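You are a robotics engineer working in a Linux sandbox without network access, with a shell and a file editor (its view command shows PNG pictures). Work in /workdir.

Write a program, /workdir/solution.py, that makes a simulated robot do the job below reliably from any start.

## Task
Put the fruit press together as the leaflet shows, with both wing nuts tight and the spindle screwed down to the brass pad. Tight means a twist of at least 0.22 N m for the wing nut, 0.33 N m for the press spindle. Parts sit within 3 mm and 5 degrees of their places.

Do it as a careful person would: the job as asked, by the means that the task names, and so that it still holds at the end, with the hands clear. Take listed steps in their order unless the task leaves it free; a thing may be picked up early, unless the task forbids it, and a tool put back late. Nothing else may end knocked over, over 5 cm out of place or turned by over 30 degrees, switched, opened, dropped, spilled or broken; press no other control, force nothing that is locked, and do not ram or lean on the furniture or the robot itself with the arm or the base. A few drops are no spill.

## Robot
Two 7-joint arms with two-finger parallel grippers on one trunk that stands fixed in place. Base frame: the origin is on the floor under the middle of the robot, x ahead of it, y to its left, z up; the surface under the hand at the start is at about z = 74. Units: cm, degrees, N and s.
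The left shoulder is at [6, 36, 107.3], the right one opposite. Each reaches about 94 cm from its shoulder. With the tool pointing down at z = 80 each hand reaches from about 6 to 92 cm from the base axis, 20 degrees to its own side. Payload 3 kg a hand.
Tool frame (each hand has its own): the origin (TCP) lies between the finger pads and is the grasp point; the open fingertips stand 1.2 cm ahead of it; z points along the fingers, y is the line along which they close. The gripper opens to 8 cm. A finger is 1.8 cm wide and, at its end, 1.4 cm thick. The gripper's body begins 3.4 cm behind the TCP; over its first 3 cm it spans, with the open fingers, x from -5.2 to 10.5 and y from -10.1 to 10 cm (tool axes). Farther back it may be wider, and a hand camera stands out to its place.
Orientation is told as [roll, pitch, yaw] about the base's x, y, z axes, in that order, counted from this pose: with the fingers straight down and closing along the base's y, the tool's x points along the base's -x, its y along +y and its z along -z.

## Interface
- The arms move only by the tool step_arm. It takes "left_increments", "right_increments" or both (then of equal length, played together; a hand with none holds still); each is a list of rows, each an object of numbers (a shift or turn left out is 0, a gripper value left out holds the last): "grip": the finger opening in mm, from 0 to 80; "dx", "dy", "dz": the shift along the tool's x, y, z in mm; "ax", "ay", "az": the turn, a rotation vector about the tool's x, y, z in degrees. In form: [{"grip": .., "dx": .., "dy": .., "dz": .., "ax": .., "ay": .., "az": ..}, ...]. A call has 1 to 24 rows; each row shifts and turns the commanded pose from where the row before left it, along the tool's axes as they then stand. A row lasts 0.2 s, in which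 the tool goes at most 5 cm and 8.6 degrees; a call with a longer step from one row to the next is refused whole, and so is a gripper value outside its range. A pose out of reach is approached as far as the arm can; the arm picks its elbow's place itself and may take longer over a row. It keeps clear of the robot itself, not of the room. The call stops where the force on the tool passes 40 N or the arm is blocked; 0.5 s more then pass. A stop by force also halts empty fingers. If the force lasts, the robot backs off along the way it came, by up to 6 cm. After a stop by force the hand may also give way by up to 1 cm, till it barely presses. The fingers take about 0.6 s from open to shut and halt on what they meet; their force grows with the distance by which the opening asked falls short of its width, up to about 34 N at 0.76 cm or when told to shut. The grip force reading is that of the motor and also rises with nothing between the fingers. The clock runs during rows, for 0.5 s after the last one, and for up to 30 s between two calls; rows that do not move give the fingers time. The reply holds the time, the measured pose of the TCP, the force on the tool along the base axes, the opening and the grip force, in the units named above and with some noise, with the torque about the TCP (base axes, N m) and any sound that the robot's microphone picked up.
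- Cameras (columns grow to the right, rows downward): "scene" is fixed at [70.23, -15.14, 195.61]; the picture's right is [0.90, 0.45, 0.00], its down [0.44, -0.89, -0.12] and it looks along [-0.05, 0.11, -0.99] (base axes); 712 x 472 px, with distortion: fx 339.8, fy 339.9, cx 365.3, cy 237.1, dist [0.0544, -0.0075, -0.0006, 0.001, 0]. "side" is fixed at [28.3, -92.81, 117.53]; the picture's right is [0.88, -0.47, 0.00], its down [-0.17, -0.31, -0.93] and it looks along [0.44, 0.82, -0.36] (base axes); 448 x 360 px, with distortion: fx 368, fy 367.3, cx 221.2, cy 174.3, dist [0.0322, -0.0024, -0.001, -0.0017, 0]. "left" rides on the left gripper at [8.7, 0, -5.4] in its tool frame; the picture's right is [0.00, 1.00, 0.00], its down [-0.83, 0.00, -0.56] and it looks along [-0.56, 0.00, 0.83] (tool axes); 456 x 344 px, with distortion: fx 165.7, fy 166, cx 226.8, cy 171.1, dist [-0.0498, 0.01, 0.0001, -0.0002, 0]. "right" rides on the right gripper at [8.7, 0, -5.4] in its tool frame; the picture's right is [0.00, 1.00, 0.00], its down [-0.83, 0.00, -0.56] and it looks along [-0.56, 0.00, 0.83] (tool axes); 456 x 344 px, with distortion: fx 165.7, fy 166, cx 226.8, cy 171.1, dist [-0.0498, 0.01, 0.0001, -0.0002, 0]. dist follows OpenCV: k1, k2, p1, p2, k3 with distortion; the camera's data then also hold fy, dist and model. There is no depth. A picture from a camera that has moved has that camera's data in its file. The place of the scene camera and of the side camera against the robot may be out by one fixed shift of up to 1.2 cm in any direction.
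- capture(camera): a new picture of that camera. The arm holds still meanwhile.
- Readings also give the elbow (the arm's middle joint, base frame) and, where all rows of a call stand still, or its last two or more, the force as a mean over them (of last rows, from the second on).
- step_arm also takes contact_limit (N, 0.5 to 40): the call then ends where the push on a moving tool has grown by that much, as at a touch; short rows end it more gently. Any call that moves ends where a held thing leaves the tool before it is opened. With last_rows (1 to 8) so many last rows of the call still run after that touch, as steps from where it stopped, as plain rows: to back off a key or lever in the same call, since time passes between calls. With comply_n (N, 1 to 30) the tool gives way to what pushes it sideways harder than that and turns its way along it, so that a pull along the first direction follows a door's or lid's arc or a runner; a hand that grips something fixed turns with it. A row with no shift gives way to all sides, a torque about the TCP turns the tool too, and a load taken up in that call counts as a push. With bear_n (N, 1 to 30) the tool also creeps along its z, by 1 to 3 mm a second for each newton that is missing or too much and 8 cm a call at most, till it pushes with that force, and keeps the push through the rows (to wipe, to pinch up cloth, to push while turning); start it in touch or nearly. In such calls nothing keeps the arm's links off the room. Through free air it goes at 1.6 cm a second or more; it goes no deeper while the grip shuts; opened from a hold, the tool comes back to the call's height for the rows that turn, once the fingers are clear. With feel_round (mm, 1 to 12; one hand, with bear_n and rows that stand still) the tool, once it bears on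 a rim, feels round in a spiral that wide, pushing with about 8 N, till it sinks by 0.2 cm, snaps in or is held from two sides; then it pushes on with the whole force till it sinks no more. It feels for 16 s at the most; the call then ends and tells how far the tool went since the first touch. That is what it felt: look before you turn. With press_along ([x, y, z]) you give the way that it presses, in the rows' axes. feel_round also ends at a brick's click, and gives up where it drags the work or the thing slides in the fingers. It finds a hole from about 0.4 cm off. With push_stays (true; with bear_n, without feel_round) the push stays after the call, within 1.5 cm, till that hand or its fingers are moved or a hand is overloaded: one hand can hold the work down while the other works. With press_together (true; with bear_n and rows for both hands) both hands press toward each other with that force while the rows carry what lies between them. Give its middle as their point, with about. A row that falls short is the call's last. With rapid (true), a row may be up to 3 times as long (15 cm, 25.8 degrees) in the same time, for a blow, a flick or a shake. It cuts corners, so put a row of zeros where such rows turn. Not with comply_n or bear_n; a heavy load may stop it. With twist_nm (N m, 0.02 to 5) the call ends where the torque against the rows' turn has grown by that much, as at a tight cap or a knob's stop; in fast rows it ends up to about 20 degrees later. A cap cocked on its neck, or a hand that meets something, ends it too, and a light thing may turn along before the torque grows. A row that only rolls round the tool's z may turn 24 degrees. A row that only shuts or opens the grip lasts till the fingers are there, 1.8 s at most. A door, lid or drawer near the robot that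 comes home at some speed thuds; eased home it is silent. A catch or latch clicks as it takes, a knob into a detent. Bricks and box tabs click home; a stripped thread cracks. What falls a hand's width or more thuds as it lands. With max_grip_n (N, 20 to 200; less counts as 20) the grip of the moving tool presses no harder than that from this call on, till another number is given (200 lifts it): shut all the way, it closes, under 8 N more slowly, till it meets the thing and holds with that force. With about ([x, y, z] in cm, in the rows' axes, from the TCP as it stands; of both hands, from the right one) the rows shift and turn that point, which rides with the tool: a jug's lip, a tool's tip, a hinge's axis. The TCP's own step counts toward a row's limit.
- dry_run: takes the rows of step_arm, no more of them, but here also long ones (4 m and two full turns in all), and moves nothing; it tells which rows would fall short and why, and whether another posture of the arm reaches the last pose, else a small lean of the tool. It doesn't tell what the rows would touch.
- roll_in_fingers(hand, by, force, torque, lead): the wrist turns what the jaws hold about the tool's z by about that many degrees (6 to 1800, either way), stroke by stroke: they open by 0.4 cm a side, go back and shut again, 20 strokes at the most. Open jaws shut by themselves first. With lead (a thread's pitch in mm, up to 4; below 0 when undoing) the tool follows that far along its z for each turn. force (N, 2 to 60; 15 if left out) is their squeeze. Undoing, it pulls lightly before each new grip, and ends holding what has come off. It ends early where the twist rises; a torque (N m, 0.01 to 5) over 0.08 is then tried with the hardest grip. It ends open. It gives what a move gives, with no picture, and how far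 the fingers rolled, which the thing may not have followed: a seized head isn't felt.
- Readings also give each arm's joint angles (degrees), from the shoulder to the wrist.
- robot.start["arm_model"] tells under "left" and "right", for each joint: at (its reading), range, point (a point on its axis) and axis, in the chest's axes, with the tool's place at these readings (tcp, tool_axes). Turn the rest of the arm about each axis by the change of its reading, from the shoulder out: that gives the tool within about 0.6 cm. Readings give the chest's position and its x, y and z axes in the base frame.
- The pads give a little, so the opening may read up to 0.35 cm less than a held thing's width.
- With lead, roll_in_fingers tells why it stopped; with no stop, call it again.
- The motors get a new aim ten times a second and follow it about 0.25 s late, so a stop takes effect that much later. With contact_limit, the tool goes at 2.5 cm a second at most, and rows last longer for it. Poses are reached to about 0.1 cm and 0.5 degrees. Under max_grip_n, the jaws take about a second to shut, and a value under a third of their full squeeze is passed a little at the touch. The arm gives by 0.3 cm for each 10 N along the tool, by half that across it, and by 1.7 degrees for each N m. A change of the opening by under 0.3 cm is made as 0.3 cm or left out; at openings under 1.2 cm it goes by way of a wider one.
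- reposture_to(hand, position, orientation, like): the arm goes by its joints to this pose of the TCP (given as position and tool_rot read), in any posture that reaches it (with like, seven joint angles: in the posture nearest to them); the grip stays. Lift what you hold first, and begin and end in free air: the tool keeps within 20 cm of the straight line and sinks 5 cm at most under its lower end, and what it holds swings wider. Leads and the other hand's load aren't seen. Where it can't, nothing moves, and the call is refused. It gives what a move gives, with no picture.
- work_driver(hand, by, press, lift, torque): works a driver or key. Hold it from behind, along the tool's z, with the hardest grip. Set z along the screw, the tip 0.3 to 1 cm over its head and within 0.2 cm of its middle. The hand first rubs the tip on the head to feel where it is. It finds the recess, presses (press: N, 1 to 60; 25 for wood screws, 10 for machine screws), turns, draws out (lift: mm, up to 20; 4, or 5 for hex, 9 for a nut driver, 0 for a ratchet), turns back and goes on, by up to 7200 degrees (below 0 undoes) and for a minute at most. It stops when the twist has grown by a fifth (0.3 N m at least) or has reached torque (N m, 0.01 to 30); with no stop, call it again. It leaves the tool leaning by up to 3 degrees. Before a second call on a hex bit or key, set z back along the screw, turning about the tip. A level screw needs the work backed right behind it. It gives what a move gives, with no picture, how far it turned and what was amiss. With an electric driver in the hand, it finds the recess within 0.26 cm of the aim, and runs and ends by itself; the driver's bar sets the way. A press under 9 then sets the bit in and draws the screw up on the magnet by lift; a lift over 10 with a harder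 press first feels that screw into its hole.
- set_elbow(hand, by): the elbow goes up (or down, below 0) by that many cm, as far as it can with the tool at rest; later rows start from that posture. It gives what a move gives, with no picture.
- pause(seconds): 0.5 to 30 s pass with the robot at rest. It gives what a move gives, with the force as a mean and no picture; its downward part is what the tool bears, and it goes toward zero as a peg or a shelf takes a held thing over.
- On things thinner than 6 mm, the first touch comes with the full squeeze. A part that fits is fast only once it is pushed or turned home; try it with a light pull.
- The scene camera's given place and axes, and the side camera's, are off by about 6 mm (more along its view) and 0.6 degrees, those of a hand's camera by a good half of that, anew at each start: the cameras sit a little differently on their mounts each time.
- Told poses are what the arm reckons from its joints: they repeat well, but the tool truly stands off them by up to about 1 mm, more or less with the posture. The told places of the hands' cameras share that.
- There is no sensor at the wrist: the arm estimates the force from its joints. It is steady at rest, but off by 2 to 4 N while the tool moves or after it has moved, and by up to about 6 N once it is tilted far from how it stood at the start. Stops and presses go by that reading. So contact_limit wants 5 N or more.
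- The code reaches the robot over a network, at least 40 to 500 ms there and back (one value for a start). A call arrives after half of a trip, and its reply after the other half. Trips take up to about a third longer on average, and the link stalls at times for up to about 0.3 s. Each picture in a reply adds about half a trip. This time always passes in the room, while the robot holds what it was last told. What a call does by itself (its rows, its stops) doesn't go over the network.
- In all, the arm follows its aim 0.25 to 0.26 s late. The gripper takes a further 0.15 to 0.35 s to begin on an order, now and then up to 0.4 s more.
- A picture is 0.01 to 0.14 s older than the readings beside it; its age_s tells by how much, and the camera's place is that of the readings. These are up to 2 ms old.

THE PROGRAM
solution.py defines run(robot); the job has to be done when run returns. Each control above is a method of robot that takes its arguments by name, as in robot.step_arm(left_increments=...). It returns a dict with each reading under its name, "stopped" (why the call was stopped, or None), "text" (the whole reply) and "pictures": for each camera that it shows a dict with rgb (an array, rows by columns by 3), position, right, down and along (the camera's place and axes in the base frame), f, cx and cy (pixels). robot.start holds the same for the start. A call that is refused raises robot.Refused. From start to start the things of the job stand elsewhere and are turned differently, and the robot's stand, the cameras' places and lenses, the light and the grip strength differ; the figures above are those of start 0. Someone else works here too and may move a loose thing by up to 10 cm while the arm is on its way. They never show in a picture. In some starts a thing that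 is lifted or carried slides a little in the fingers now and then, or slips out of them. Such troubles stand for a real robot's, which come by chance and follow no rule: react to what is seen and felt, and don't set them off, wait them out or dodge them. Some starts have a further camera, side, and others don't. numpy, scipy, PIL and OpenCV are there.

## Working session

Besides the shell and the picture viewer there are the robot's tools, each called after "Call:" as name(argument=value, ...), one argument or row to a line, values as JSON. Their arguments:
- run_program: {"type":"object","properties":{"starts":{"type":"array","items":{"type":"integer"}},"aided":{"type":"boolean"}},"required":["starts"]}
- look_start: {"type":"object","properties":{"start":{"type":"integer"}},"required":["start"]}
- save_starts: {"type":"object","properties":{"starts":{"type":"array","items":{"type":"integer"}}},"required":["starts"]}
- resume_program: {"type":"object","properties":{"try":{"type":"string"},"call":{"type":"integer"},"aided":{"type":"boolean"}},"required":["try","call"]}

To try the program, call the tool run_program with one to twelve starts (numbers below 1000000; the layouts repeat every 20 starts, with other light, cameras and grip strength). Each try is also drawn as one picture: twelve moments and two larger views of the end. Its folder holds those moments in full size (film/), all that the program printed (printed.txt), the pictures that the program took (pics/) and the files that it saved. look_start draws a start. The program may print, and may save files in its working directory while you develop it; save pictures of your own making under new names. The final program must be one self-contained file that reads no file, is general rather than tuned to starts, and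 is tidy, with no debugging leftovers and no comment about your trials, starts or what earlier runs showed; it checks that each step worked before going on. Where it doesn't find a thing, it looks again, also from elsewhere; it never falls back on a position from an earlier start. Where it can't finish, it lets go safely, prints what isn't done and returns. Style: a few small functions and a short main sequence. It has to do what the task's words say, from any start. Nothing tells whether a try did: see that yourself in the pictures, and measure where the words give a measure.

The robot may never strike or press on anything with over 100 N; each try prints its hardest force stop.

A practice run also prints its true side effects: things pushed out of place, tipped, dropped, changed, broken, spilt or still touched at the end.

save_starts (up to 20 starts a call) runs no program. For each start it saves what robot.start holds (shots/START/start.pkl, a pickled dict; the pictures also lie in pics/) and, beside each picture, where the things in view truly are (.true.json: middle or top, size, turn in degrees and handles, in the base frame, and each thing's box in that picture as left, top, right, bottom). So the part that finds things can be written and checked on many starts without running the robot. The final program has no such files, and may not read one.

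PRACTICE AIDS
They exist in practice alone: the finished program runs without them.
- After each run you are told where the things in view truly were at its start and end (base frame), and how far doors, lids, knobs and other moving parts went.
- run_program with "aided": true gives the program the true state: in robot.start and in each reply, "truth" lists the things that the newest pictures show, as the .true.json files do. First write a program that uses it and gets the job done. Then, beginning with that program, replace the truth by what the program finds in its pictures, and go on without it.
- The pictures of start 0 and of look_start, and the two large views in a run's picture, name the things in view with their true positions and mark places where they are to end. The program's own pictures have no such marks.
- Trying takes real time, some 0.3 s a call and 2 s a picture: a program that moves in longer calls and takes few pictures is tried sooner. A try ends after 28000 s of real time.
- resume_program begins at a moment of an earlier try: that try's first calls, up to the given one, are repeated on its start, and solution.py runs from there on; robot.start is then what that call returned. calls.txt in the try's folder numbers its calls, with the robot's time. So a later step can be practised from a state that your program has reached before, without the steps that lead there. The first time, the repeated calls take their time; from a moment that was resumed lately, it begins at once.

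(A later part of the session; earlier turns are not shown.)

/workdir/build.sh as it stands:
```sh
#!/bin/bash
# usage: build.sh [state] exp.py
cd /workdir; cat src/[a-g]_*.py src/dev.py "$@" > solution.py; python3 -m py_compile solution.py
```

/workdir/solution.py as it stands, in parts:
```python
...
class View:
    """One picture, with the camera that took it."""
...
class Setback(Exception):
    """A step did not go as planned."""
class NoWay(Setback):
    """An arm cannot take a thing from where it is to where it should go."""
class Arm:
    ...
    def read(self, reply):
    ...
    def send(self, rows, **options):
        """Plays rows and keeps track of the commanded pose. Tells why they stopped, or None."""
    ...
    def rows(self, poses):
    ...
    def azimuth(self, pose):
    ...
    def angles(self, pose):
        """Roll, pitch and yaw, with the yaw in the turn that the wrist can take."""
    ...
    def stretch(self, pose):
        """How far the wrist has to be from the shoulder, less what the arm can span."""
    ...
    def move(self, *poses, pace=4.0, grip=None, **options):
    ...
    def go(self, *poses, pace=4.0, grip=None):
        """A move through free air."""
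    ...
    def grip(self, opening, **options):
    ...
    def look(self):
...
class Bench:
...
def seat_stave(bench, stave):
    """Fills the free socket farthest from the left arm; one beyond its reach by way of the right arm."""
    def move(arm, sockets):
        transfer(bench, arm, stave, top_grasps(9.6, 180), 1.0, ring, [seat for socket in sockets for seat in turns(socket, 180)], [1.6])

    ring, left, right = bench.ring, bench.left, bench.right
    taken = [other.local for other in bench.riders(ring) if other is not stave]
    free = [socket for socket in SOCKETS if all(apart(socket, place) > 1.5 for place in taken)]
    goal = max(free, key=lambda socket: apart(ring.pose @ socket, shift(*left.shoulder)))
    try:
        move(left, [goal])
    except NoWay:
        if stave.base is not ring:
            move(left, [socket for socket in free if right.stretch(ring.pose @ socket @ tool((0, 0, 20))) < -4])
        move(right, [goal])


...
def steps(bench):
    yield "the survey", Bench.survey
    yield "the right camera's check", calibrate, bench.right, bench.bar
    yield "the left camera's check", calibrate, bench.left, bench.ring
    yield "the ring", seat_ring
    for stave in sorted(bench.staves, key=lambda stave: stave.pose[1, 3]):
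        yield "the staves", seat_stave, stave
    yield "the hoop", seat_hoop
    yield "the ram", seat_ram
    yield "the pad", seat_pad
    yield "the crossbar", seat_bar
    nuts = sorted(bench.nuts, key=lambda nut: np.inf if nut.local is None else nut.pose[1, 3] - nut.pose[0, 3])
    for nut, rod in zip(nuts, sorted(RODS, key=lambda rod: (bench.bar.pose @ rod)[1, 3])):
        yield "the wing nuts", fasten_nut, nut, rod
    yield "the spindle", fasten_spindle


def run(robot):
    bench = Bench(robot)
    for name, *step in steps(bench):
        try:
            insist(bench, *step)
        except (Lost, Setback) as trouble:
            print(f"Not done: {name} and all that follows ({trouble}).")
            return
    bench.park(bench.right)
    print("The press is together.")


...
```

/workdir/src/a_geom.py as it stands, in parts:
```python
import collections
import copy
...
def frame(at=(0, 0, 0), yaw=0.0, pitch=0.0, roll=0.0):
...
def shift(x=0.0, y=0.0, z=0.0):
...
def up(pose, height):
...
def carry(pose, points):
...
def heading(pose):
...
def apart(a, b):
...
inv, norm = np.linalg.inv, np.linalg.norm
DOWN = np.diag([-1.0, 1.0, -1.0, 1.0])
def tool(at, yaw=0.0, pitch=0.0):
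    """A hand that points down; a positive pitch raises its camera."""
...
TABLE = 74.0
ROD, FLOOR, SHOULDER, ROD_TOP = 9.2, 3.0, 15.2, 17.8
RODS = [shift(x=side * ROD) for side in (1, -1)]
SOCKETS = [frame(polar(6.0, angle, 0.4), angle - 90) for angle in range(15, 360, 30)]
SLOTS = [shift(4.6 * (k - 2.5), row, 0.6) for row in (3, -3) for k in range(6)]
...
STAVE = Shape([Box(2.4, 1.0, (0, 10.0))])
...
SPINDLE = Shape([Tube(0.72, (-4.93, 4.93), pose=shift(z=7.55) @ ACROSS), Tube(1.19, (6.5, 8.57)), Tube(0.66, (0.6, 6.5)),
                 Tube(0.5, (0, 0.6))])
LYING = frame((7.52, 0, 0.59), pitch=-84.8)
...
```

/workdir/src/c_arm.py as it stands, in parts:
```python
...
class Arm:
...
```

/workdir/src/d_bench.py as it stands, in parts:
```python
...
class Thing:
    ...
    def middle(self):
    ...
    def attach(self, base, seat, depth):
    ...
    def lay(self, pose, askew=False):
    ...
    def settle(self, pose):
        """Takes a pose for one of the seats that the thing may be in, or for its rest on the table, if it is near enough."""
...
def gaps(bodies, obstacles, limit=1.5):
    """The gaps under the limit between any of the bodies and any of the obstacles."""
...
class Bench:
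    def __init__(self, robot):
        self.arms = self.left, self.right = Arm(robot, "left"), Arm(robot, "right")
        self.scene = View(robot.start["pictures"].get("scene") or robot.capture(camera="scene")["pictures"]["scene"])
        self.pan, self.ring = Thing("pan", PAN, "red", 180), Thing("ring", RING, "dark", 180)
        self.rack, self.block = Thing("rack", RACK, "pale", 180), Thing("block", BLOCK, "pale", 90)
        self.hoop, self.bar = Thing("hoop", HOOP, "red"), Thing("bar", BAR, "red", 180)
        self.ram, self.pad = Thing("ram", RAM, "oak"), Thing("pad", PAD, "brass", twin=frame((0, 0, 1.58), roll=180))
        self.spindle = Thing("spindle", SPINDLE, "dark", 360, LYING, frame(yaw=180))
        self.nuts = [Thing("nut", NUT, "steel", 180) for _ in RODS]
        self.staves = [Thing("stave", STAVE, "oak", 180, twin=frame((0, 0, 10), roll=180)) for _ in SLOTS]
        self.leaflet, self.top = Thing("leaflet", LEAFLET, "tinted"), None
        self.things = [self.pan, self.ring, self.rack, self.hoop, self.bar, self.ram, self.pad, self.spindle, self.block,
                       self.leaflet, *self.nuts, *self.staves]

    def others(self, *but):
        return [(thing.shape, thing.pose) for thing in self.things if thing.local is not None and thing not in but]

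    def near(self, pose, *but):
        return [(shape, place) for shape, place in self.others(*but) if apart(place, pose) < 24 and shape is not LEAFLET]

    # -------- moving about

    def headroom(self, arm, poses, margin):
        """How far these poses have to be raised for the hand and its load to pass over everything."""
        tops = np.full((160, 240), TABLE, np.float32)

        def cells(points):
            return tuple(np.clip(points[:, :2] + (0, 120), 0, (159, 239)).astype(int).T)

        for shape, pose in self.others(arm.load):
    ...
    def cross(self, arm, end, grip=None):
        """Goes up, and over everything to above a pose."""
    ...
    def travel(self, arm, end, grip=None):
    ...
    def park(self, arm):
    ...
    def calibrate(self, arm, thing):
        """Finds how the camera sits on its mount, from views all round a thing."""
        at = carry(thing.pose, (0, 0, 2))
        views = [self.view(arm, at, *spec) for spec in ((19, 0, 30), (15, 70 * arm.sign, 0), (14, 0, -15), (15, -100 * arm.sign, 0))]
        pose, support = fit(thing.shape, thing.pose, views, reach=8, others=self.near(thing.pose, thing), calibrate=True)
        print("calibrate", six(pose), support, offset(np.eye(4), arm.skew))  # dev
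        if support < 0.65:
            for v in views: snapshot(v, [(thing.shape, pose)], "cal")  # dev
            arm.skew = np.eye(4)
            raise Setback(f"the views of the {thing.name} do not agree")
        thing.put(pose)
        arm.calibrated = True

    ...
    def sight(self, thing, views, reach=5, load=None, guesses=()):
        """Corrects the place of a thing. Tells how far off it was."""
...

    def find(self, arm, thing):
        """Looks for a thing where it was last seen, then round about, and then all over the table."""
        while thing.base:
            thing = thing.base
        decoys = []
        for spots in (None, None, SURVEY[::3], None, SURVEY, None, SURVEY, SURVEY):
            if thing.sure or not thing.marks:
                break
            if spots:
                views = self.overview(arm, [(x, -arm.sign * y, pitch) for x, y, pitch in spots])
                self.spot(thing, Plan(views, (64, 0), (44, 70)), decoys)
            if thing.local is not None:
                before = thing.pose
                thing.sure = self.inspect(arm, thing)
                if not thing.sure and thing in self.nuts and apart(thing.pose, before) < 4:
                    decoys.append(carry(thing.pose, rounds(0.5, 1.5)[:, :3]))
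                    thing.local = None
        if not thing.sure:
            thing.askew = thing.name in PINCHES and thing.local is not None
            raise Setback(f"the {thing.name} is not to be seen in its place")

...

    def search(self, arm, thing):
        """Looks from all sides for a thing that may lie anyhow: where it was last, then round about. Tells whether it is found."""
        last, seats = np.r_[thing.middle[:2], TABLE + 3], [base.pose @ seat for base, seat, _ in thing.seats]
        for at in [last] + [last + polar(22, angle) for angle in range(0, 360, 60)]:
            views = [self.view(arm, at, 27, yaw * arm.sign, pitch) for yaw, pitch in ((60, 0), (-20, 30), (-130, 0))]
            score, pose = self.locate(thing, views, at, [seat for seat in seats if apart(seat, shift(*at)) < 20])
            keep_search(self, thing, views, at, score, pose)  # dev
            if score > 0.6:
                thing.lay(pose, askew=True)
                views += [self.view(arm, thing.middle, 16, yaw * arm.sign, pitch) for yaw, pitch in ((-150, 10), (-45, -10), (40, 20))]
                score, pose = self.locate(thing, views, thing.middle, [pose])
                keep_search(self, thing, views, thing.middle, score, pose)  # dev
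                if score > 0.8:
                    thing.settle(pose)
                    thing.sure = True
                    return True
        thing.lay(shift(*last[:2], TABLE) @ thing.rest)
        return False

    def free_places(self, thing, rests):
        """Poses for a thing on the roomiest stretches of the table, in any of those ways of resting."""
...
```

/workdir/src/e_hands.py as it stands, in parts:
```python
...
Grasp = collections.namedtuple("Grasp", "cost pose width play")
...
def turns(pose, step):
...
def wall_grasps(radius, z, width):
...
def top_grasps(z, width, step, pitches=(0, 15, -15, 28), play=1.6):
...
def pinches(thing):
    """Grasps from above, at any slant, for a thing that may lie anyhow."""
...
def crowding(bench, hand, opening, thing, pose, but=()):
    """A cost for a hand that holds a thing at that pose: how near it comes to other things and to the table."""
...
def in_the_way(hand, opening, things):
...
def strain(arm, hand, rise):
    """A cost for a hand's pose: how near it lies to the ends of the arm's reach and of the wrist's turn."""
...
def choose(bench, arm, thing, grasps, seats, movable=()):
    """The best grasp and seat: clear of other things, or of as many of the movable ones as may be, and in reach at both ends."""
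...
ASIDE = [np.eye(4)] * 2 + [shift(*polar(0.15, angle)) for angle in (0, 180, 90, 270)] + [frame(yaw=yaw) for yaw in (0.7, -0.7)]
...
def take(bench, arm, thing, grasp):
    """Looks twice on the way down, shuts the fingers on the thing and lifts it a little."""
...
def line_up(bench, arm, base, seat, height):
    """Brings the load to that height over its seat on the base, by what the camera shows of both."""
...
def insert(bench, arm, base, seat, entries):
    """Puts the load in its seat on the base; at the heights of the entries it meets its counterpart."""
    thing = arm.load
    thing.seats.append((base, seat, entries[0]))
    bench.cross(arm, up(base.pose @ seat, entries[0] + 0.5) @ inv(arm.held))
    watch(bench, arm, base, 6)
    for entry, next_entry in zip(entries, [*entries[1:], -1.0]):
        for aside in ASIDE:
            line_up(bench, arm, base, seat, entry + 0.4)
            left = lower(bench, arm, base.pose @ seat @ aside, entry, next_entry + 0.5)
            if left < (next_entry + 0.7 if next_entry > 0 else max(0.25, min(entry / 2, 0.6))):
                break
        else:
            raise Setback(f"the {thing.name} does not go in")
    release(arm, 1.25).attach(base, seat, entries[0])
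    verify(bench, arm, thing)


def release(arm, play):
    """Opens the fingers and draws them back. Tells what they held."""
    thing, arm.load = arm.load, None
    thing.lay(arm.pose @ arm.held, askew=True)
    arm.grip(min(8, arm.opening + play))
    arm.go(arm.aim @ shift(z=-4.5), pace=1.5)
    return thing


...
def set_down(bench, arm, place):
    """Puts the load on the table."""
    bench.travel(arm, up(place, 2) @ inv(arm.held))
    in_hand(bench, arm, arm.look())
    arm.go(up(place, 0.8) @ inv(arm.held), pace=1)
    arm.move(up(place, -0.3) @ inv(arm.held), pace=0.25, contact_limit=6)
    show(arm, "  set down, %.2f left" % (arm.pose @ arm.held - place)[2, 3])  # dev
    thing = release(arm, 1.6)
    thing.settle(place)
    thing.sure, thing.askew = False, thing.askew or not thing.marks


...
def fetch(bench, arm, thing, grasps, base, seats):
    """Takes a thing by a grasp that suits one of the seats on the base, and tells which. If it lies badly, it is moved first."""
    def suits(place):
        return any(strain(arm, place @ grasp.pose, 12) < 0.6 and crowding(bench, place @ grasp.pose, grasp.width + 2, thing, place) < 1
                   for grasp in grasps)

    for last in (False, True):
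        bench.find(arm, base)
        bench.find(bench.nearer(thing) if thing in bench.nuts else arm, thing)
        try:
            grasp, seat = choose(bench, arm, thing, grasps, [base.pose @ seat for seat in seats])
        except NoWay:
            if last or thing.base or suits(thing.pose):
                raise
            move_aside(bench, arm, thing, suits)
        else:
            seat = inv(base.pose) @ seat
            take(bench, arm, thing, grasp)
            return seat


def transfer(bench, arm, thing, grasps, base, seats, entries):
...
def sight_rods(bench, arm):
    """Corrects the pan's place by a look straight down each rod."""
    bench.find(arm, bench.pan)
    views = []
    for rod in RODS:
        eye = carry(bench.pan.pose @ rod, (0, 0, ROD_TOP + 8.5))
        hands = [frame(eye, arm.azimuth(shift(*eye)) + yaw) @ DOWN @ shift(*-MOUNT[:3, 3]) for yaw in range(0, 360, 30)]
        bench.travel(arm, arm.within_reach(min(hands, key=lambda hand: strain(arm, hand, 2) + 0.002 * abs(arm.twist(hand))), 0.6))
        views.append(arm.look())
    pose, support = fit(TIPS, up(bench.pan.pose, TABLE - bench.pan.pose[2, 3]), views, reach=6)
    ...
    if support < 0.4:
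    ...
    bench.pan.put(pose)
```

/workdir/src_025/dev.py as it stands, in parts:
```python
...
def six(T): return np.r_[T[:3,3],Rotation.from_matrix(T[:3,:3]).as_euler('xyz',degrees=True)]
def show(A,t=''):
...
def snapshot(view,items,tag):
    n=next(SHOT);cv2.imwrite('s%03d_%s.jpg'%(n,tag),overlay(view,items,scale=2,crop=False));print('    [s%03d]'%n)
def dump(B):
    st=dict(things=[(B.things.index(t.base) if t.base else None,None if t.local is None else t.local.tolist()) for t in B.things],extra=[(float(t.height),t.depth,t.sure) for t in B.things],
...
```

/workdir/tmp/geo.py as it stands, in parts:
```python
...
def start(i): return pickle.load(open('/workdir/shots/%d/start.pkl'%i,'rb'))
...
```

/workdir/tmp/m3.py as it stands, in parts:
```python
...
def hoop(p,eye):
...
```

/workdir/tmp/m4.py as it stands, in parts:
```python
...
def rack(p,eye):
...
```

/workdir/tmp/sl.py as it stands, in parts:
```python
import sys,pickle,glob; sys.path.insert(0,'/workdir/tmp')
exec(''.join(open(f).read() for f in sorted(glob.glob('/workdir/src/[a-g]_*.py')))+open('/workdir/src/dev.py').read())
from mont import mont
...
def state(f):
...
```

```bash
cd /workdir && python3 - <<'EOF'
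def sub(f,a,b):
    s=open(f).read(); assert s.count(a)==1,(f,a,s.count(a)); open(f,'w').write(s.replace(a,b))
f='src/e_hands.py'
sub(f,'''    release(arm, 1.25).attach(base, seat, entries[0])
''','''    thing.attach(base, seat, entries[0])
    release(arm, 1.25)
''')
sub(f,'''    """Opens the fingers and draws them back. Tells what they held."""
    thing, arm.load = arm.load, None
    thing.lay(arm.pose @ arm.held, askew=True)
    arm.grip(min(8, arm.opening + play))
    arm.go(arm.aim @ shift(z=-4.5), pace=1.5)
    return thing
''','''    """Opens the fingers and draws them back."""
    arm.load = None
    arm.grip(min(8, arm.opening + play))
    arm.go(arm.aim @ shift(z=-4.5), pace=1.5)
''')
sub(f,'''    """Puts the load on the table."""
    bench.travel(arm, up(place, 2) @ inv(arm.held))''','''    """Puts the load on the table."""
    thing = arm.load
    bench.travel(arm, up(place, 2) @ inv(arm.held))''')
sub(f,'''    thing = release(arm, 1.6)
    thing.settle(place)
    thing.sure, thing.askew = False, thing.askew or not thing.marks
''','''    thing.lay(place, askew=not thing.marks)
    thing.sure = False
    release(arm, 1.6)
''')
sub(f,'''        bench.find(arm, base)
        bench.find(bench.nearer(thing) if thing in bench.nuts else arm, thing)
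''','''        bench.find(base)
        bench.find(thing)
''')
sub(f,'if last or thing.base or suits(thing.pose):','if last or thing.base or not thing.marks:')
sub(f,'    bench.find(arm, bench.pan)\n','    bench.find(bench.pan)\n')
f='src/d_bench.py'
sub(f,'''    def find(self, arm, thing):''','''    def find(self, thing):''')
sub(f,'''        decoys = []
''','''        arm, decoys = self.nearer(thing), []
''')
sub(f,'''    # -------- moving about
''','''    def nearer(self, thing):
        return self.left if thing.local is not None and thing.middle[1] > 0 else self.right

    # -------- moving about
''')
sub(f,'''    def search(self, arm, thing):''','''    def search(self, thing):''')
sub(f,'''        last, seats = np.r_[''','''        arm = self.nearer(thing)
        last, seats = np.r_[''')
sub(f,'''        at = carry(thing.pose, (0, 0, 2))
        views = [self.view(arm, at, *spec)''','''        self.find(thing)
        at = carry(thing.pose, (0, 0, 2))
        views = [self.view(arm, at, *spec)''')
EOF
cat > src/f_screw.py <<'EOF'


# ---------------------------------------------------------------- threads

def stroke(hand, axis, angle, lead=0.0, step=22.5):
    """Poses of a hand that turns clockwise about an upright axis and follows a thread."""
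    count = max(1, int(np.ceil(abs(angle) / step)))
    return [shift(*axis, -lead * part / 360) @ frame(yaw=-part) @ shift(*-axis) @ hand for part in np.linspace(0, angle, count + 1)[1:]]


def wound_back(arm, place):
    """The heading from which the wrist can turn farthest clockwise."""
    return arm.azimuth(place) - 45 * arm.sign + 140


def catch_thread(arm, axis, lead):
    """Presses the load on its thread and turns it in. Tells whether it then holds against a light pull."""
    arm.move(up(arm.aim, -0.18))
    arm.send(arm.rows(stroke(arm.aim, axis, 270, lead, 15)))
    show(arm, "  turned in")  # dev
    turned_in = arm.pose
    arm.move(up(turned_in, 0.55))
    show(arm, "  pulled")  # dev
    holds = arm.pose[2, 3] < turned_in[2, 3] + 0.25
    arm.move(turned_in)
    return holds


def resists(arm, axis):
    """Turns on in small steps. Tells whether the twist rises well over what counts as tight."""
    twists = [0, 0]
    for _ in range(20):
        arm.send(arm.rows(stroke(arm.aim, axis, 2.5)) + [{}, {}])
        twists.append(arm.torque[2])
        if twists[-1] > 0.95 or np.mean(twists[-3:]) > 0.6 or len(twists) > 7 and np.mean(twists[-6:]) < 0.12:
            break
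    print("  twists", np.array(twists[2:]))  # dev
    return twists[-1] > 0.95 or np.mean(twists[-3:]) > 0.6 or np.mean(twists[-6:]) > 0.45


def regrip(arm, axis, height, angle, lift, width):
    """Lets go of the load, turns back by that angle and takes it again. It tries again a little further on if it misses."""
    for angle in (angle, -30, -30):
        end = tool((*axis, height), heading(arm.pose @ DOWN))
        poses = [up(end, lift), *stroke(up(end, lift), axis, -angle)]
        arm.send([{"grip": 52.0}] + arm.rows(poses + [up(poses[-1], -lift)]) + [{}, {"grip": 0.0}])
        if abs(arm.opening - width) < 0.4:
            return
    raise Setback(f"the fingers missed the {arm.load.name}")


def screw_down(arm, axis, lead, lowest, lift, expected):
    """Turns the load by half turns until it is tight, with the hand no lower than given. It is to take about the expected turns."""
    width, last, turned, doubted = arm.opening, wound_back(arm, arm.pose) - 225, 0, False
    for _ in range(int(3 * expected) + 8):
        if arm.angles(arm.pose)[2] < last + 60:
            regrip(arm, axis, max(arm.aim[2, 3], lowest), 180, lift, width)
        before, angle = arm.pose, arm.angles(arm.aim)[2] - last
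        stopped = arm.send(arm.rows(stroke(arm.aim, axis, angle, lead, 22.5 if turned < 0.6 * expected - 0.5 else 11)), twist_nm=0.45)
        turned += (arm.angles(before)[2] - arm.angles(arm.pose)[2]) / 360
        show(arm, "  stroke %s %.2f" % (axis, turned))  # dev
        if stopped and resists(arm, axis):
            if turned > 0.7 * expected or doubted:
                return turned > 0.4 * expected
            regrip(arm, axis, max(arm.aim[2, 3], lowest), 0, 0, width)
            doubted = True
        elif not stopped and abs(angle - 180) < 50:
            axis = 0.3 * axis + 0.35 * (before + arm.pose)[:2, 3]
    raise Setback(f"the {arm.load.name} does not get tight")


def fasten(bench, arm, top, lead, travel, lift):
    """Screws the load down by that travel, on the thread that begins at a place on the crossbar."""
    bar, thing = bench.bar, arm.load
    seat = top @ frame(yaw=wound_back(arm, bar.pose @ top) - heading(bar.pose @ top @ inv(arm.held) @ DOWN))
    bench.cross(arm, up(bar.pose @ seat, 1) @ inv(arm.held))
    for aside in ASIDE[:6]:
        line_up(bench, arm, bar, seat, 0.9)
        goal = bar.pose @ seat @ aside
        arm.go(up(goal, 0.6) @ inv(arm.held))
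        touched = arm.move(up(goal, -0.6) @ inv(arm.held), pace=0.15, contact_limit=6)
        print("  touch at", (arm.pose @ arm.held - goal)[2, 3])  # dev
        if touched and catch_thread(arm, goal[:2, 3], lead):
            break
    else:
        raise Setback(f"the {thing.name} does not catch its thread")
    if not screw_down(arm, goal[:2, 3], lead, (goal @ inv(arm.held))[2, 3] - travel + 0.1, lift, travel / lead - 0.75):
        print(f"The {thing.name} got tight sooner than it should have; it may not be all the way down.")
    thing.attach(bar, up(top, -travel) @ frame(yaw=heading(arm.pose @ arm.held) - heading(bar.pose)), 0)
    release(arm, 3.2)
    verify_dev(bench, arm, thing)  # dev
EOF
cat > src/g_job.py <<'EOF'


# ---------------------------------------------------------------- the steps of the leaflet

def seat_ring(bench):
    bench.find(bench.ring)
    sight_rods(bench, bench.left)
    transfer(bench, bench.left, bench.ring, wall_grasps(6.15, 1.5, 2.2), bench.pan, turns(shift(z=FLOOR), 180),
             [ROD_TOP - FLOOR, SHOULDER - FLOOR])


def vacant(bench, base, seats):
    return [seat for seat in seats if all(apart(seat, stave.local) > 1.5 for stave in bench.staves if stave.base is base)]


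def move_stave(bench, arm, stave, base, seats):
    transfer(bench, arm, stave, top_grasps(9.6, 1.0, 180), base, [turn for seat in seats for turn in turns(seat, 180)],
             [1.6 if base is bench.ring else 2.0])


def seat_stave(bench, stave):
    """Fills the free socket farthest from the left arm; one beyond its reach by way of the right arm."""
    ring, left, right = bench.ring, bench.left, bench.right
    free = vacant(bench, ring, SOCKETS)
    goal = max(free, key=lambda socket: apart(ring.pose @ socket, shift(*left.shoulder)))
    try:
        move_stave(bench, left, stave, ring, [goal])
    except NoWay:
        move_stave(bench, left, stave, ring, [socket for socket in free if right.stretch(ring.pose @ socket @ tool((0, 0, 20))) < -4])
        move_stave(bench, right, stave, ring, [goal])


def seat_hoop(bench):
    transfer(bench, bench.right, bench.hoop, wall_grasps(6.1, 1.45, 2.1), bench.ring, turns(shift(z=9.4), 15), [1.0])


def seat_ram(bench):
    transfer(bench, bench.right, bench.ram, top_grasps(10.1, 3.8, 15), bench.ring, turns(shift(), 15), [10.9, 2.0])


def seat_pad(bench):
    transfer(bench, bench.right, bench.pad, top_grasps(2.2, 2.35, 15, (0, 15, -15, 25)), bench.ram, turns(shift(z=10.1), 15), [0.7])


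def seat_bar(bench):
    bench.find(bench.bar)
    sight_rods(bench, bench.right)
    transfer(bench, bench.right, bench.bar, top_grasps(1.5, 3.2, 180, (0,), 2.0), bench.pan, turns(shift(z=SHOULDER), 180),
             [ROD_TOP - SHOULDER])


def fasten_nut(bench, nut, rod):
    top = rod @ shift(z=ROD_TOP - SHOULDER)
    arm = bench.right if bench.right.stretch(bench.bar.pose @ top @ tool((0, 0, 4))) < -1.5 else bench.left
    fetch(bench, arm, nut, top_grasps(1.5, 1.7, 180, (0,), 1.9), bench.bar, turns(top, 45))
    fasten(bench, arm, top, 0.15, 1.0, 0)


def stand_spindle(bench):
    """Takes the lying spindle by its shaft and stands it in the block, from where it can be taken by its head."""
    arm, block = bench.right, bench.block
    grasps = [Grasp(cost, inv(LYING) @ tool((2.7, 0, 1.6), 0, pitch), 1.3, 1.6) for cost, pitch in ((0, -20), (0.3, -13))]
    seat = fetch(bench, arm, bench.spindle, grasps, block, turns(shift(z=0.6), 15))
    bench.travel(arm, up(block.pose @ seat, 3) @ inv(arm.held) @ shift(z=-7))
    bench.sight(block, [arm.look()], 6, (SPINDLE, arm.pose @ arm.held))
    insert(bench, arm, block, seat, [3.0])


def fasten_spindle(bench):
    top, grasps = shift(z=1.2), [Grasp(0, tool((0, 0, 7.9), yaw), 2.35, 2.0) for yaw in (90, 270)]
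    fetch(bench, bench.right, bench.spindle, grasps, bench.bar, turns(top, 45))
    fasten(bench, bench.right, top, 0.4, 1.7, 2.0)


# ---------------------------------------------------------------- setbacks

def retrieve(bench, thing):
    """Looks for a thing that has fallen and brings it a step nearer to standing on the table."""
    if not bench.search(thing) or not thing.askew:
        return
    print("  lies", thing.name, six(thing.pose @ shift(*thing.shape.middle)))  # dev
    rests = [[thing.rest, thing.rest @ thing.twin]]
    if thing in bench.staves:
        rests.append([frame((0, 0, z), pitch=90) @ frame(yaw=yaw) for z, yaw in ((1.2, 0), (0.5, 90), (1.2, 180), (0.5, 270))])
    movable = [stave for stave in bench.staves if stave.base and bench.ring.base and not bench.hoop.base]
    arms = sorted(bench.arms, key=lambda arm: arm is not bench.nearer(thing))
    for ignored, rest, arm in itertools.product(([], movable), rests, arms):
        places = [place for place in bench.free_places(thing, rest)
                  if thing.marks or strain(bench.left, tool(carry(place, STAVE.middle) + (0, 0, 5)), 12) < 0.6]
        try:
            grasp, place = choose(bench, arm, thing, pinches(thing), places, ignored)
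        except NoWay:
            continue
        staves = in_the_way(thing.pose @ grasp.pose, grasp.width + grasp.play, ignored)
        print("  in the way", len(staves))  # dev
        if staves:
            return clear_away(bench, staves)
        take(bench, arm, thing, grasp)
        return set_down(bench, arm, place)
    raise NoWay(f"no way to pick up the fallen {thing.name}")


def clear_away(bench, staves):
    """Moves staves from the rack to the ring, or from the ring back to the rack."""
    for stave in staves:
        if stave.base is bench.rack:
            seat_stave(bench, stave)
        else:
            move_stave(bench, bench.left, stave, bench.rack, vacant(bench, bench.rack, SLOTS))


def unload(bench, arm):
    """Puts the load on a free place; failing that, lowers it where it is until it touches and lets go."""
    thing = arm.load
    try:
        if not arm.move(up(arm.aim, 3), pace=0.5, contact_limit=15):
            places = sorted(bench.free_places(thing, [thing.rest]), key=lambda place: strain(arm, place @ inv(arm.held), 16))[:60]
            return set_down(bench, arm, min(places, key=lambda place: strain(arm, place @ inv(arm.held), 16)
                                            + crowding(bench, place @ inv(arm.held), arm.opening + 1.6, thing, place)))
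    except (Setback, ValueError):
        if not arm.load:
            return
    if arm.opening > 0.3:
        arm.load = None
        arm.move(up(arm.aim, TABLE + 1.6 - arm.aim[2, 3]), pace=0.5, contact_limit=7)
    pose = arm.pose @ arm.held
    thing.lay(up(pose, TABLE - carry(pose, thing.shape.skin)[:, 2].min()), askew=True)
    release(arm, 2)


def recover(bench):
    """Frees the hands, and takes no place for granted any more."""
    for arm in bench.arms:
        if arm.busy: snapshot(View(arm.robot.capture(camera=arm.side)["pictures"][arm.side], arm), [], "setback")  # dev
        try:
            if arm.load:
                unload(bench, arm)
            elif arm.busy:
                arm.move(up(arm.aim, 3), pace=1, grip=min(8, arm.opening + 2))
        except Setback as setback:
            print(f"Setback: {setback}.")
    for thing in bench.things:
        thing.sure = False


# ---------------------------------------------------------------- the job

def steps(bench):
    """What is still to do, first things first."""
    if bench.top is None:
        yield "the survey of the table", Bench.survey
    for arm, thing in ((bench.right, bench.bar), (bench.left, bench.ring)):
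        if not arm.calibrated:
            yield f"the check of the {arm.side} camera", Bench.calibrate, arm, thing
    for thing in bench.things:
        if thing.askew:
            yield f"picking up the {thing.name}", retrieve, thing
    if not bench.ring.base:
        yield "the ring", seat_ring
    for stave in sorted(bench.staves, key=lambda stave: (bool(stave.base), stave.pose[1, 3])):
        if stave.base is not bench.ring:
            yield "the staves", seat_stave, stave
    for thing, step in ((bench.hoop, seat_hoop), (bench.ram, seat_ram), (bench.pad, seat_pad), (bench.bar, seat_bar)):
        if not thing.base:
            yield f"the {thing.name}", step
    nuts = sorted((nut for nut in bench.nuts if not nut.base), key=lambda nut: np.inf if nut.local is None else nut.pose[1, 3] - nut.pose[0, 3])
    rods = [rod for rod in RODS if all(apart(rod, nut.local) > 5 for nut in bench.nuts if nut.base)]
    for nut, rod in zip(nuts, sorted(rods, key=lambda rod: (bench.bar.pose @ rod)[1, 3])):
        yield "the wing nuts", fasten_nut, nut, rod
    if bench.spindle.base is not bench.bar:
        yield "the spindle", fasten_spindle if bench.spindle.base else stand_spindle


def run(robot):
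    bench, setbacks = Bench(robot), collections.Counter()
    for _ in range(100):
        name, step, *args = next(steps(bench), (None, None))
        if not step or setbacks[name] >= 8:
            break
        print("#####", step.__name__); bench.left.send([{}]); dump(bench)  # dev
        try:
            step(bench, *args)
        except Setback as setback:
            print(f"Setback with {name}: {setback}.")
            setbacks[name] += 1
            recover(bench)
    with contextlib.suppress(Setback):
        bench.park(bench.left if bench.left.busy else bench.right)
    print(f"Not done: {name} and all that follows." if step else "The press is together.")
EOF
sed -i 's/^import collections$/import collections\nimport contextlib/' src/a_geom.py
python3 - <<'EOF'
f='/workdir/src/dev.py'
s=open(f).read()
a=s.index('def dump(B):')
s=s[:a]+'''def state_of(B):
    ix=lambda t:B.things.index(t) if t else None
    L=lambda m:None if m is None else np.asarray(m).tolist()
    return dict(things=[(ix(t.base),L(t.local)) for t in B.things],extra=[(float(t.height),t.depth,t.sure,t.askew,[(ix(b),L(s),d) for b,s,d in t.seats]) for t in B.things],
            arms=[(L(a.skew),ix(a.load),L(a.held),a.busy,a.calibrated) for a in B.arms],top=L(B.top))
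def dump(B):
    t=max(B.left.reply['clock'],B.right.reply['clock']);open('state_%05.0f.txt'%(t*10),'w').write('STATE='+repr(state_of(B))+'\\n');print('=== state at',t)
def restore(B,S=None):
    S=S or STATE
    for t,(b,l) in zip(B.things,S['things']): t.base,t.local=None if b is None else B.things[b],None if l is None else np.array(l)
    for t,e in zip(B.things,S['extra']):
        t.height,t.depth,t.sure=e[:3]
        if len(e)>3: t.askew,t.seats=e[3],[(B.things[b],np.array(s),d) for b,s,d in e[4]]
    for a,(s,l,h,b,*c) in zip(B.arms,S['arms']): a.skew,a.load,a.held,a.busy,a.calibrated=np.array(s),None if l is None else B.things[l],None if h is None else np.array(h),b,(c or [True])[0]
    B.top=np.array(S['top'],np.float32) if S.get('top') else None
SEARCH=itertools.count()
def keep_search(B,thing,views,at,score,pose):
    n=next(SEARCH);truth=views[-1].arm.reply.get('truth')
    pickle.dump(dict(state=state_of(B),thing=B.things.index(thing),views=[v.raw for v in views],at=at,truth=truth,pose=pose),open('search_%02d.pkl'%n,'wb'))
    print('  search',n,round(score,2),six(pose@shift(*thing.shape.middle)))
    snapshot(views[-2],[(thing.shape,pose)],'search')
def verify_dev(B,arm,thing):
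    view=arm.look();snapshot(view,[(thing.shape,thing.pose)],'screwed')
'''
open(f,'w').write(s)
EOF
./build.sh && python3 -m pyflakes solution.py 2>&1 | head; cat tmp/x2.py
```

```text
python3.13: No module named pyflakes
def run(robot):
    L=Arm(robot,'left');T=robot.start['truth']
    if sum('stave' in t['name'] for t in T)<12:
        L.go(tool((34,46,105)));T=robot.capture(camera='scene')['truth']
    S=[frame((*t['centre'][:2],74.6),t['yaw']) for t in T if 'stave' in t['name']]
    pan=[t for t in T if 'pan' in t['name']][0]['centre']
    print(len(S),'staves')
    st=Thing('stave',STAVE)
    for k,s in enumerate(sorted(S,key=lambda s:s[1,3])):
        g=min((tool((0,0,9.6),y) for y in(0,180)),key=lambda g:abs(L.twist(s@g)));h=s@g
        try:
            L.go(up(h,12),grip=2.6,pace=4.5);L.go(up(h,1.8),pace=3)
            if L.move(h,pace=1,contact_limit=12): print(k,'met');L.go(up(h,12));continue
            L.grip(0)
            if L.opening<.6: print(k,'missed');L.grip(2.6);L.go(up(h,12));continue
            L.load=st;t0=L.reply['clock'];held=inv(L.pose)@s;phase='lift'
            L.go(up(h,3),pace=1);phase='up';L.go(up(h,12.5),pace=3);phase='cross'
            far=tool((pan[0]-3,pan[1]+4,h[2,3]+12.5),heading(h@DOWN));L.go(far,pace=3);phase='wait'
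            v=L.look();p,su=fit(STAVE,v.hand@held,[v],SLID,9,pivot=v.hand);o=offset(v.hand,p@inv(held));held=inv(v.hand)@p
            print(k,'t=%.0f'%t0,o,round(su,2))
            phase='back';L.go(up(s,12.5)@inv(held),pace=3);L.go(up(s,2.5)@inv(held),pace=3);phase='in'
            if L.move(s@inv(held),pace=1.2,contact_limit=10): print('  stuck',(L.pose@held-s)[2,3])
            L.load=None;L.grip(2.6);L.go(up(L.aim,12))
        except Setback as e:
            print(k,'DROP' if L.opening<.3 else e,phase,'after %.1f s'%(L.reply['clock']-t0),six(L.pose@DOWN)[:3],L.reply.get('heard'))
            L.load=None;L.aim=L.pose.copy();L.go(up(L.aim,100-L.aim[2,3]),grip=8);L.look()
```

```bash
cd /workdir && cat >> tmp/sl.py <<'EOF'
class FakeRobot:
    class Refused(Exception): pass
    def __init__(s,start=2):
        s.start=pickle.load(open(f'/workdir/shots/{start}/start.pkl','rb'))
    def dry_run(s,**k): return {}
def fake_bench(S,start=2):
    B=Bench(FakeRobot(start));restore(B,S)
    if B.top is None:
        B.top=cv2.convexHull(np.vstack([carry(t.pose,t.shape.skin)[:,:2] for t in B.things[:9]]).astype(np.float32))
    for a in B.arms:a.busy=False
    return B
def load_search(f):
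    d=pickle.load(open(f,'rb'));B=fake_bench(d['state']);V=[]
    for pic,(pose,op,side) in d['views']:
        A=B.left if side=='left' else B.right;A.pose,A.opening=pose,op;V.append(View(pic,A))
    return B,B.things[d['thing']],V,d
EOF
cat > tmp/t2.py <<'EOF'
from sl import *
import time
B0=fake_bench(state('runs/025_start2/state_00892.txt'))
fs=sorted(glob.glob('runs/025_start2/state_*.txt'));print([f[-9:-4] for f in fs])
B=fake_bench(state(fs[10]));B.top=B0.top
print('in ring',sum(s.base is B.ring for s in B.staves))
st=[s for s in B.staves if s.base is B.rack][0]
class Done(Exception):pass
def take(b,a,t,g): print('take',a.side,g.width,g.cost);raise Done
def clear_away(b,s): print('clear',len(s));raise Done
Bench.search=lambda s,t:True
rng=np.random.default_rng(1)
P=B.pan.pose[:3,3]
cases={'table':frame(P+(0,17,.5),30)@frame(roll=90)@shift(z=-5),
 'table2':frame(P+(2,17,1.2),100)@frame(pitch=90)@shift(z=-5),
 'bore':frame(P+(0,0,4.6),20,0,79)@shift(z=-5),
 'bore2':frame(P+(0,0,4.6),110,0,79)@shift(z=-5),
 'rim':frame(P+(0,9.8,5.2),0,0,96)@shift(z=-5),
 'outer':frame(P+(0,14,3.4),0,0,120)@shift(z=-5)}
for n,p in cases.items():
    st.lay(p,True);t=time.time();print('==',n,gaps([(STAVE,p)],B.near(p,st)).min().round(2))
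    try: retrieve(B,st)
    except (Done,NoWay) as e: print(repr(e))
    print('%.1f s'%(time.time()-t))
EOF
python3 tmp/t2.py
```

```text
['00013', '00394', '00639', '00892', '01446', '01846', '02162', '02460', '02777', '03099', '03402', '03695', '04000', '04317', '04617', '04922', '05361', '05732', '06263', '06603', '06987', '08631', '10467']
in ring 6
== table 1.5
  lies stave [52.12 16.24 74.58 90.    0.   30.  ]
choose stave 2.05 [ 51.92  16.58  75.66  -0.   -20.   -60.  ] [ 58.54  27.06  79.39   0.    70.   -60.  ]
  in the way 0Traceback (most recent call last):
  File "/workdir/tmp/t2.py", line 22, in <module>
    try: retrieve(B,st)
         ~~~~~~~~^^^^^^
  File "<string>", line 1486, in retrieve
  File "<string>", line 1118, in take
  File "<string>", line 798, in cross
  File "<string>", line 673, in go
  File "<string>", line 669, in move
  File "<string>", line 598, in send
AttributeError: 'FakeRobot' object has no attribute 'step_arm'
```

```bash
cd /workdir && sed -i 's/^Bench.search=/import sl;sl.take=take;sl.clear_away=clear_away\nBench.search=/' tmp/t2.py && python3 tmp/t2.py
```

```text
['00013', '00394', '00639', '00892', '01446', '01846', '02162', '02460', '02777', '03099', '03402', '03695', '04000', '04317', '04617', '04922', '05361', '05732', '06263', '06603', '06987', '08631', '10467']
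in ring 6
== table 1.5
  lies stave [52.12 16.24 74.58 90.    0.   30.  ]
choose stave 2.05 [ 51.92  16.58  75.66  -0.   -20.   -60.  ] [ 58.54  27.06  79.39   0.    70.   -60.  ]
  in the way 0
take left 2.4 1.5000000000000002
Done()
0.6 s
== table2 0.27
  lies stave [  54.12   16.24   75.28 -100.     90.      0.  ]
choose stave 1.36 [ 53.82  17.92  75.84   0.   -20.   -80.  ] [ 58.28  27.51  80.71   0.    70.   -60.  ]
  in the way 0
take left 1.0 0.7999999999999995
Done()
0.7 s
== bore 0.06
  lies stave [52.12 -0.76 78.68 79.    0.   20.  ]/workdir/tmp/t2.py:23: UserWarning: Gimbal lock detected. Setting third angle to zero since it is not possible to uniquely determine all angles.
  try: retrieve(B,st)
Traceback (most recent call last):
  File "/workdir/tmp/t2.py", line 23, in <module>
    try: retrieve(B,st)
         ~~~~~~~~^^^^^^
  File "<string>", line 1479, in retrieve
  File "<string>", line 1092, in choose
  File "<string>", line 792, in call
  File "<string>", line 808, in park
  File "<string>", line 673, in go
  File "<string>", line 669, in move
  File "<string>", line 598, in send
AttributeError: 'FakeRobot' object has no attribute 'step_arm'
```

```bash
cd /workdir && sed -i 's/^Bench.search=/import warnings;warnings.simplefilter("ignore");Bench.call=lambda s,a:None\nBench.search=/' tmp/t2.py && python3 tmp/t2.py | tail -n +14
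```

```text
take left 1.0 0.7999999999999995
Done()
0.7 s
== bore 0.06
  lies stave [52.12 -0.76 78.68 79.    0.   20.  ]
choose stave 16.21 [ 52.63  -2.18  79.16   0.    -9.   110.  ] [ 35.91  12.16  80.57   0.    70.   120.  ]
  in the way 5
clear 5
Done()
9.0 s
== bore2 -0.02
  lies stave [ 52.12  -0.76  78.68  79.     0.   110.  ]
NoWay('no way to pick up the fallen stave')
16.2 s
== rim -0.67
  lies stave [52.12  9.04 79.28 96.    0.    0.  ]
choose stave 1.19 [ 52.12  12.93  79.84  -0.   -34.   -90.  ] [ 60.08  21.87  82.93   0.    50.   -60.  ]
  in the way 0
take left 2.4 1.0699999999999998
Done()
0.6 s
== outer -0.26
  lies stave [ 52.12  13.24  77.48 120.     0.     0.  ]
choose stave 0.95 [ 52.12  16.6   79.57  -0.   -20.   -90.  ] [ 52.06  23.89  82.95   0.    40.   -60.  ]
  in the way 0
take left 2.4 0.9299999999999999
Done()
0.5 s
```

```bash
cd /workdir && cat > tmp/inj.py <<'EOF'

# ---- drop injection (development only)
INJ=dict(t=None,n=0,rng=None,done=set(),count=0)
_take,_send,_retrieve,_steps=take,Arm.send,retrieve,steps
def take(bench,arm,thing,grasp):
    askew=thing.askew;_take(bench,arm,thing,grasp)
    if INJ['rng'] is None: INJ['rng']=np.random.default_rng(int(abs(bench.pan.pose[0,3])*1e4)+SEED)
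    INJ['t']=None
    if not askew and id(thing) not in INJ['done']:
        INJ['done'].add(id(thing))
        if INJ['rng'].random()<CHANCE.get(thing.name,0): INJ['t']=arm.reply['clock']+INJ['rng'].uniform(*WHEN)
def send(self,rows,**o):
    if self.load and INJ['t'] is not None and not o:
        k=max(0,int((INJ['t']-self.reply['clock']-.5)/.2))
        if k<len(rows):
            rows=[dict(r) for r in rows[:k+4]];rows[k]['grip']=self.opening*10+7;INJ['t']=None;INJ['count']+=1
            print('@@@ INJECT',self.load.name,'at',six(self.aim)[:3]);_send(self,rows);_send(self,[{},{}]);return _send(self,[{'grip':0.0}])
    return _send(self,rows,**o)
Arm.send=send
def retrieve(bench,thing):
    try:
        _retrieve(bench,thing)
        if thing in bench.staves and not thing.sure and not thing.askew: raise NoWay('not found')
    except NoWay as e:
        print('@@@ GIVE UP',thing.name,e)
        if thing not in bench.staves: INJ['count']=99;raise
        thing.askew=False;bench.staves.remove(thing)
def steps(bench):
    if max(a.reply['clock'] for a in bench.arms)>LIMIT or INJ['count']>=99: return
    for s in _steps(bench):
        if s[0]==UNTIL: return
        yield s
EOF
cat > tmp/cfg.py <<'EOF'

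SEED,CHANCE,WHEN,LIMIT,UNTIL=0,dict(stave=0.8,ring=0.0),(1.0,9.0),620,'the hoop'
EOF
./build.sh tmp/inj.py tmp/cfg.py
```

```text
(no output)
```

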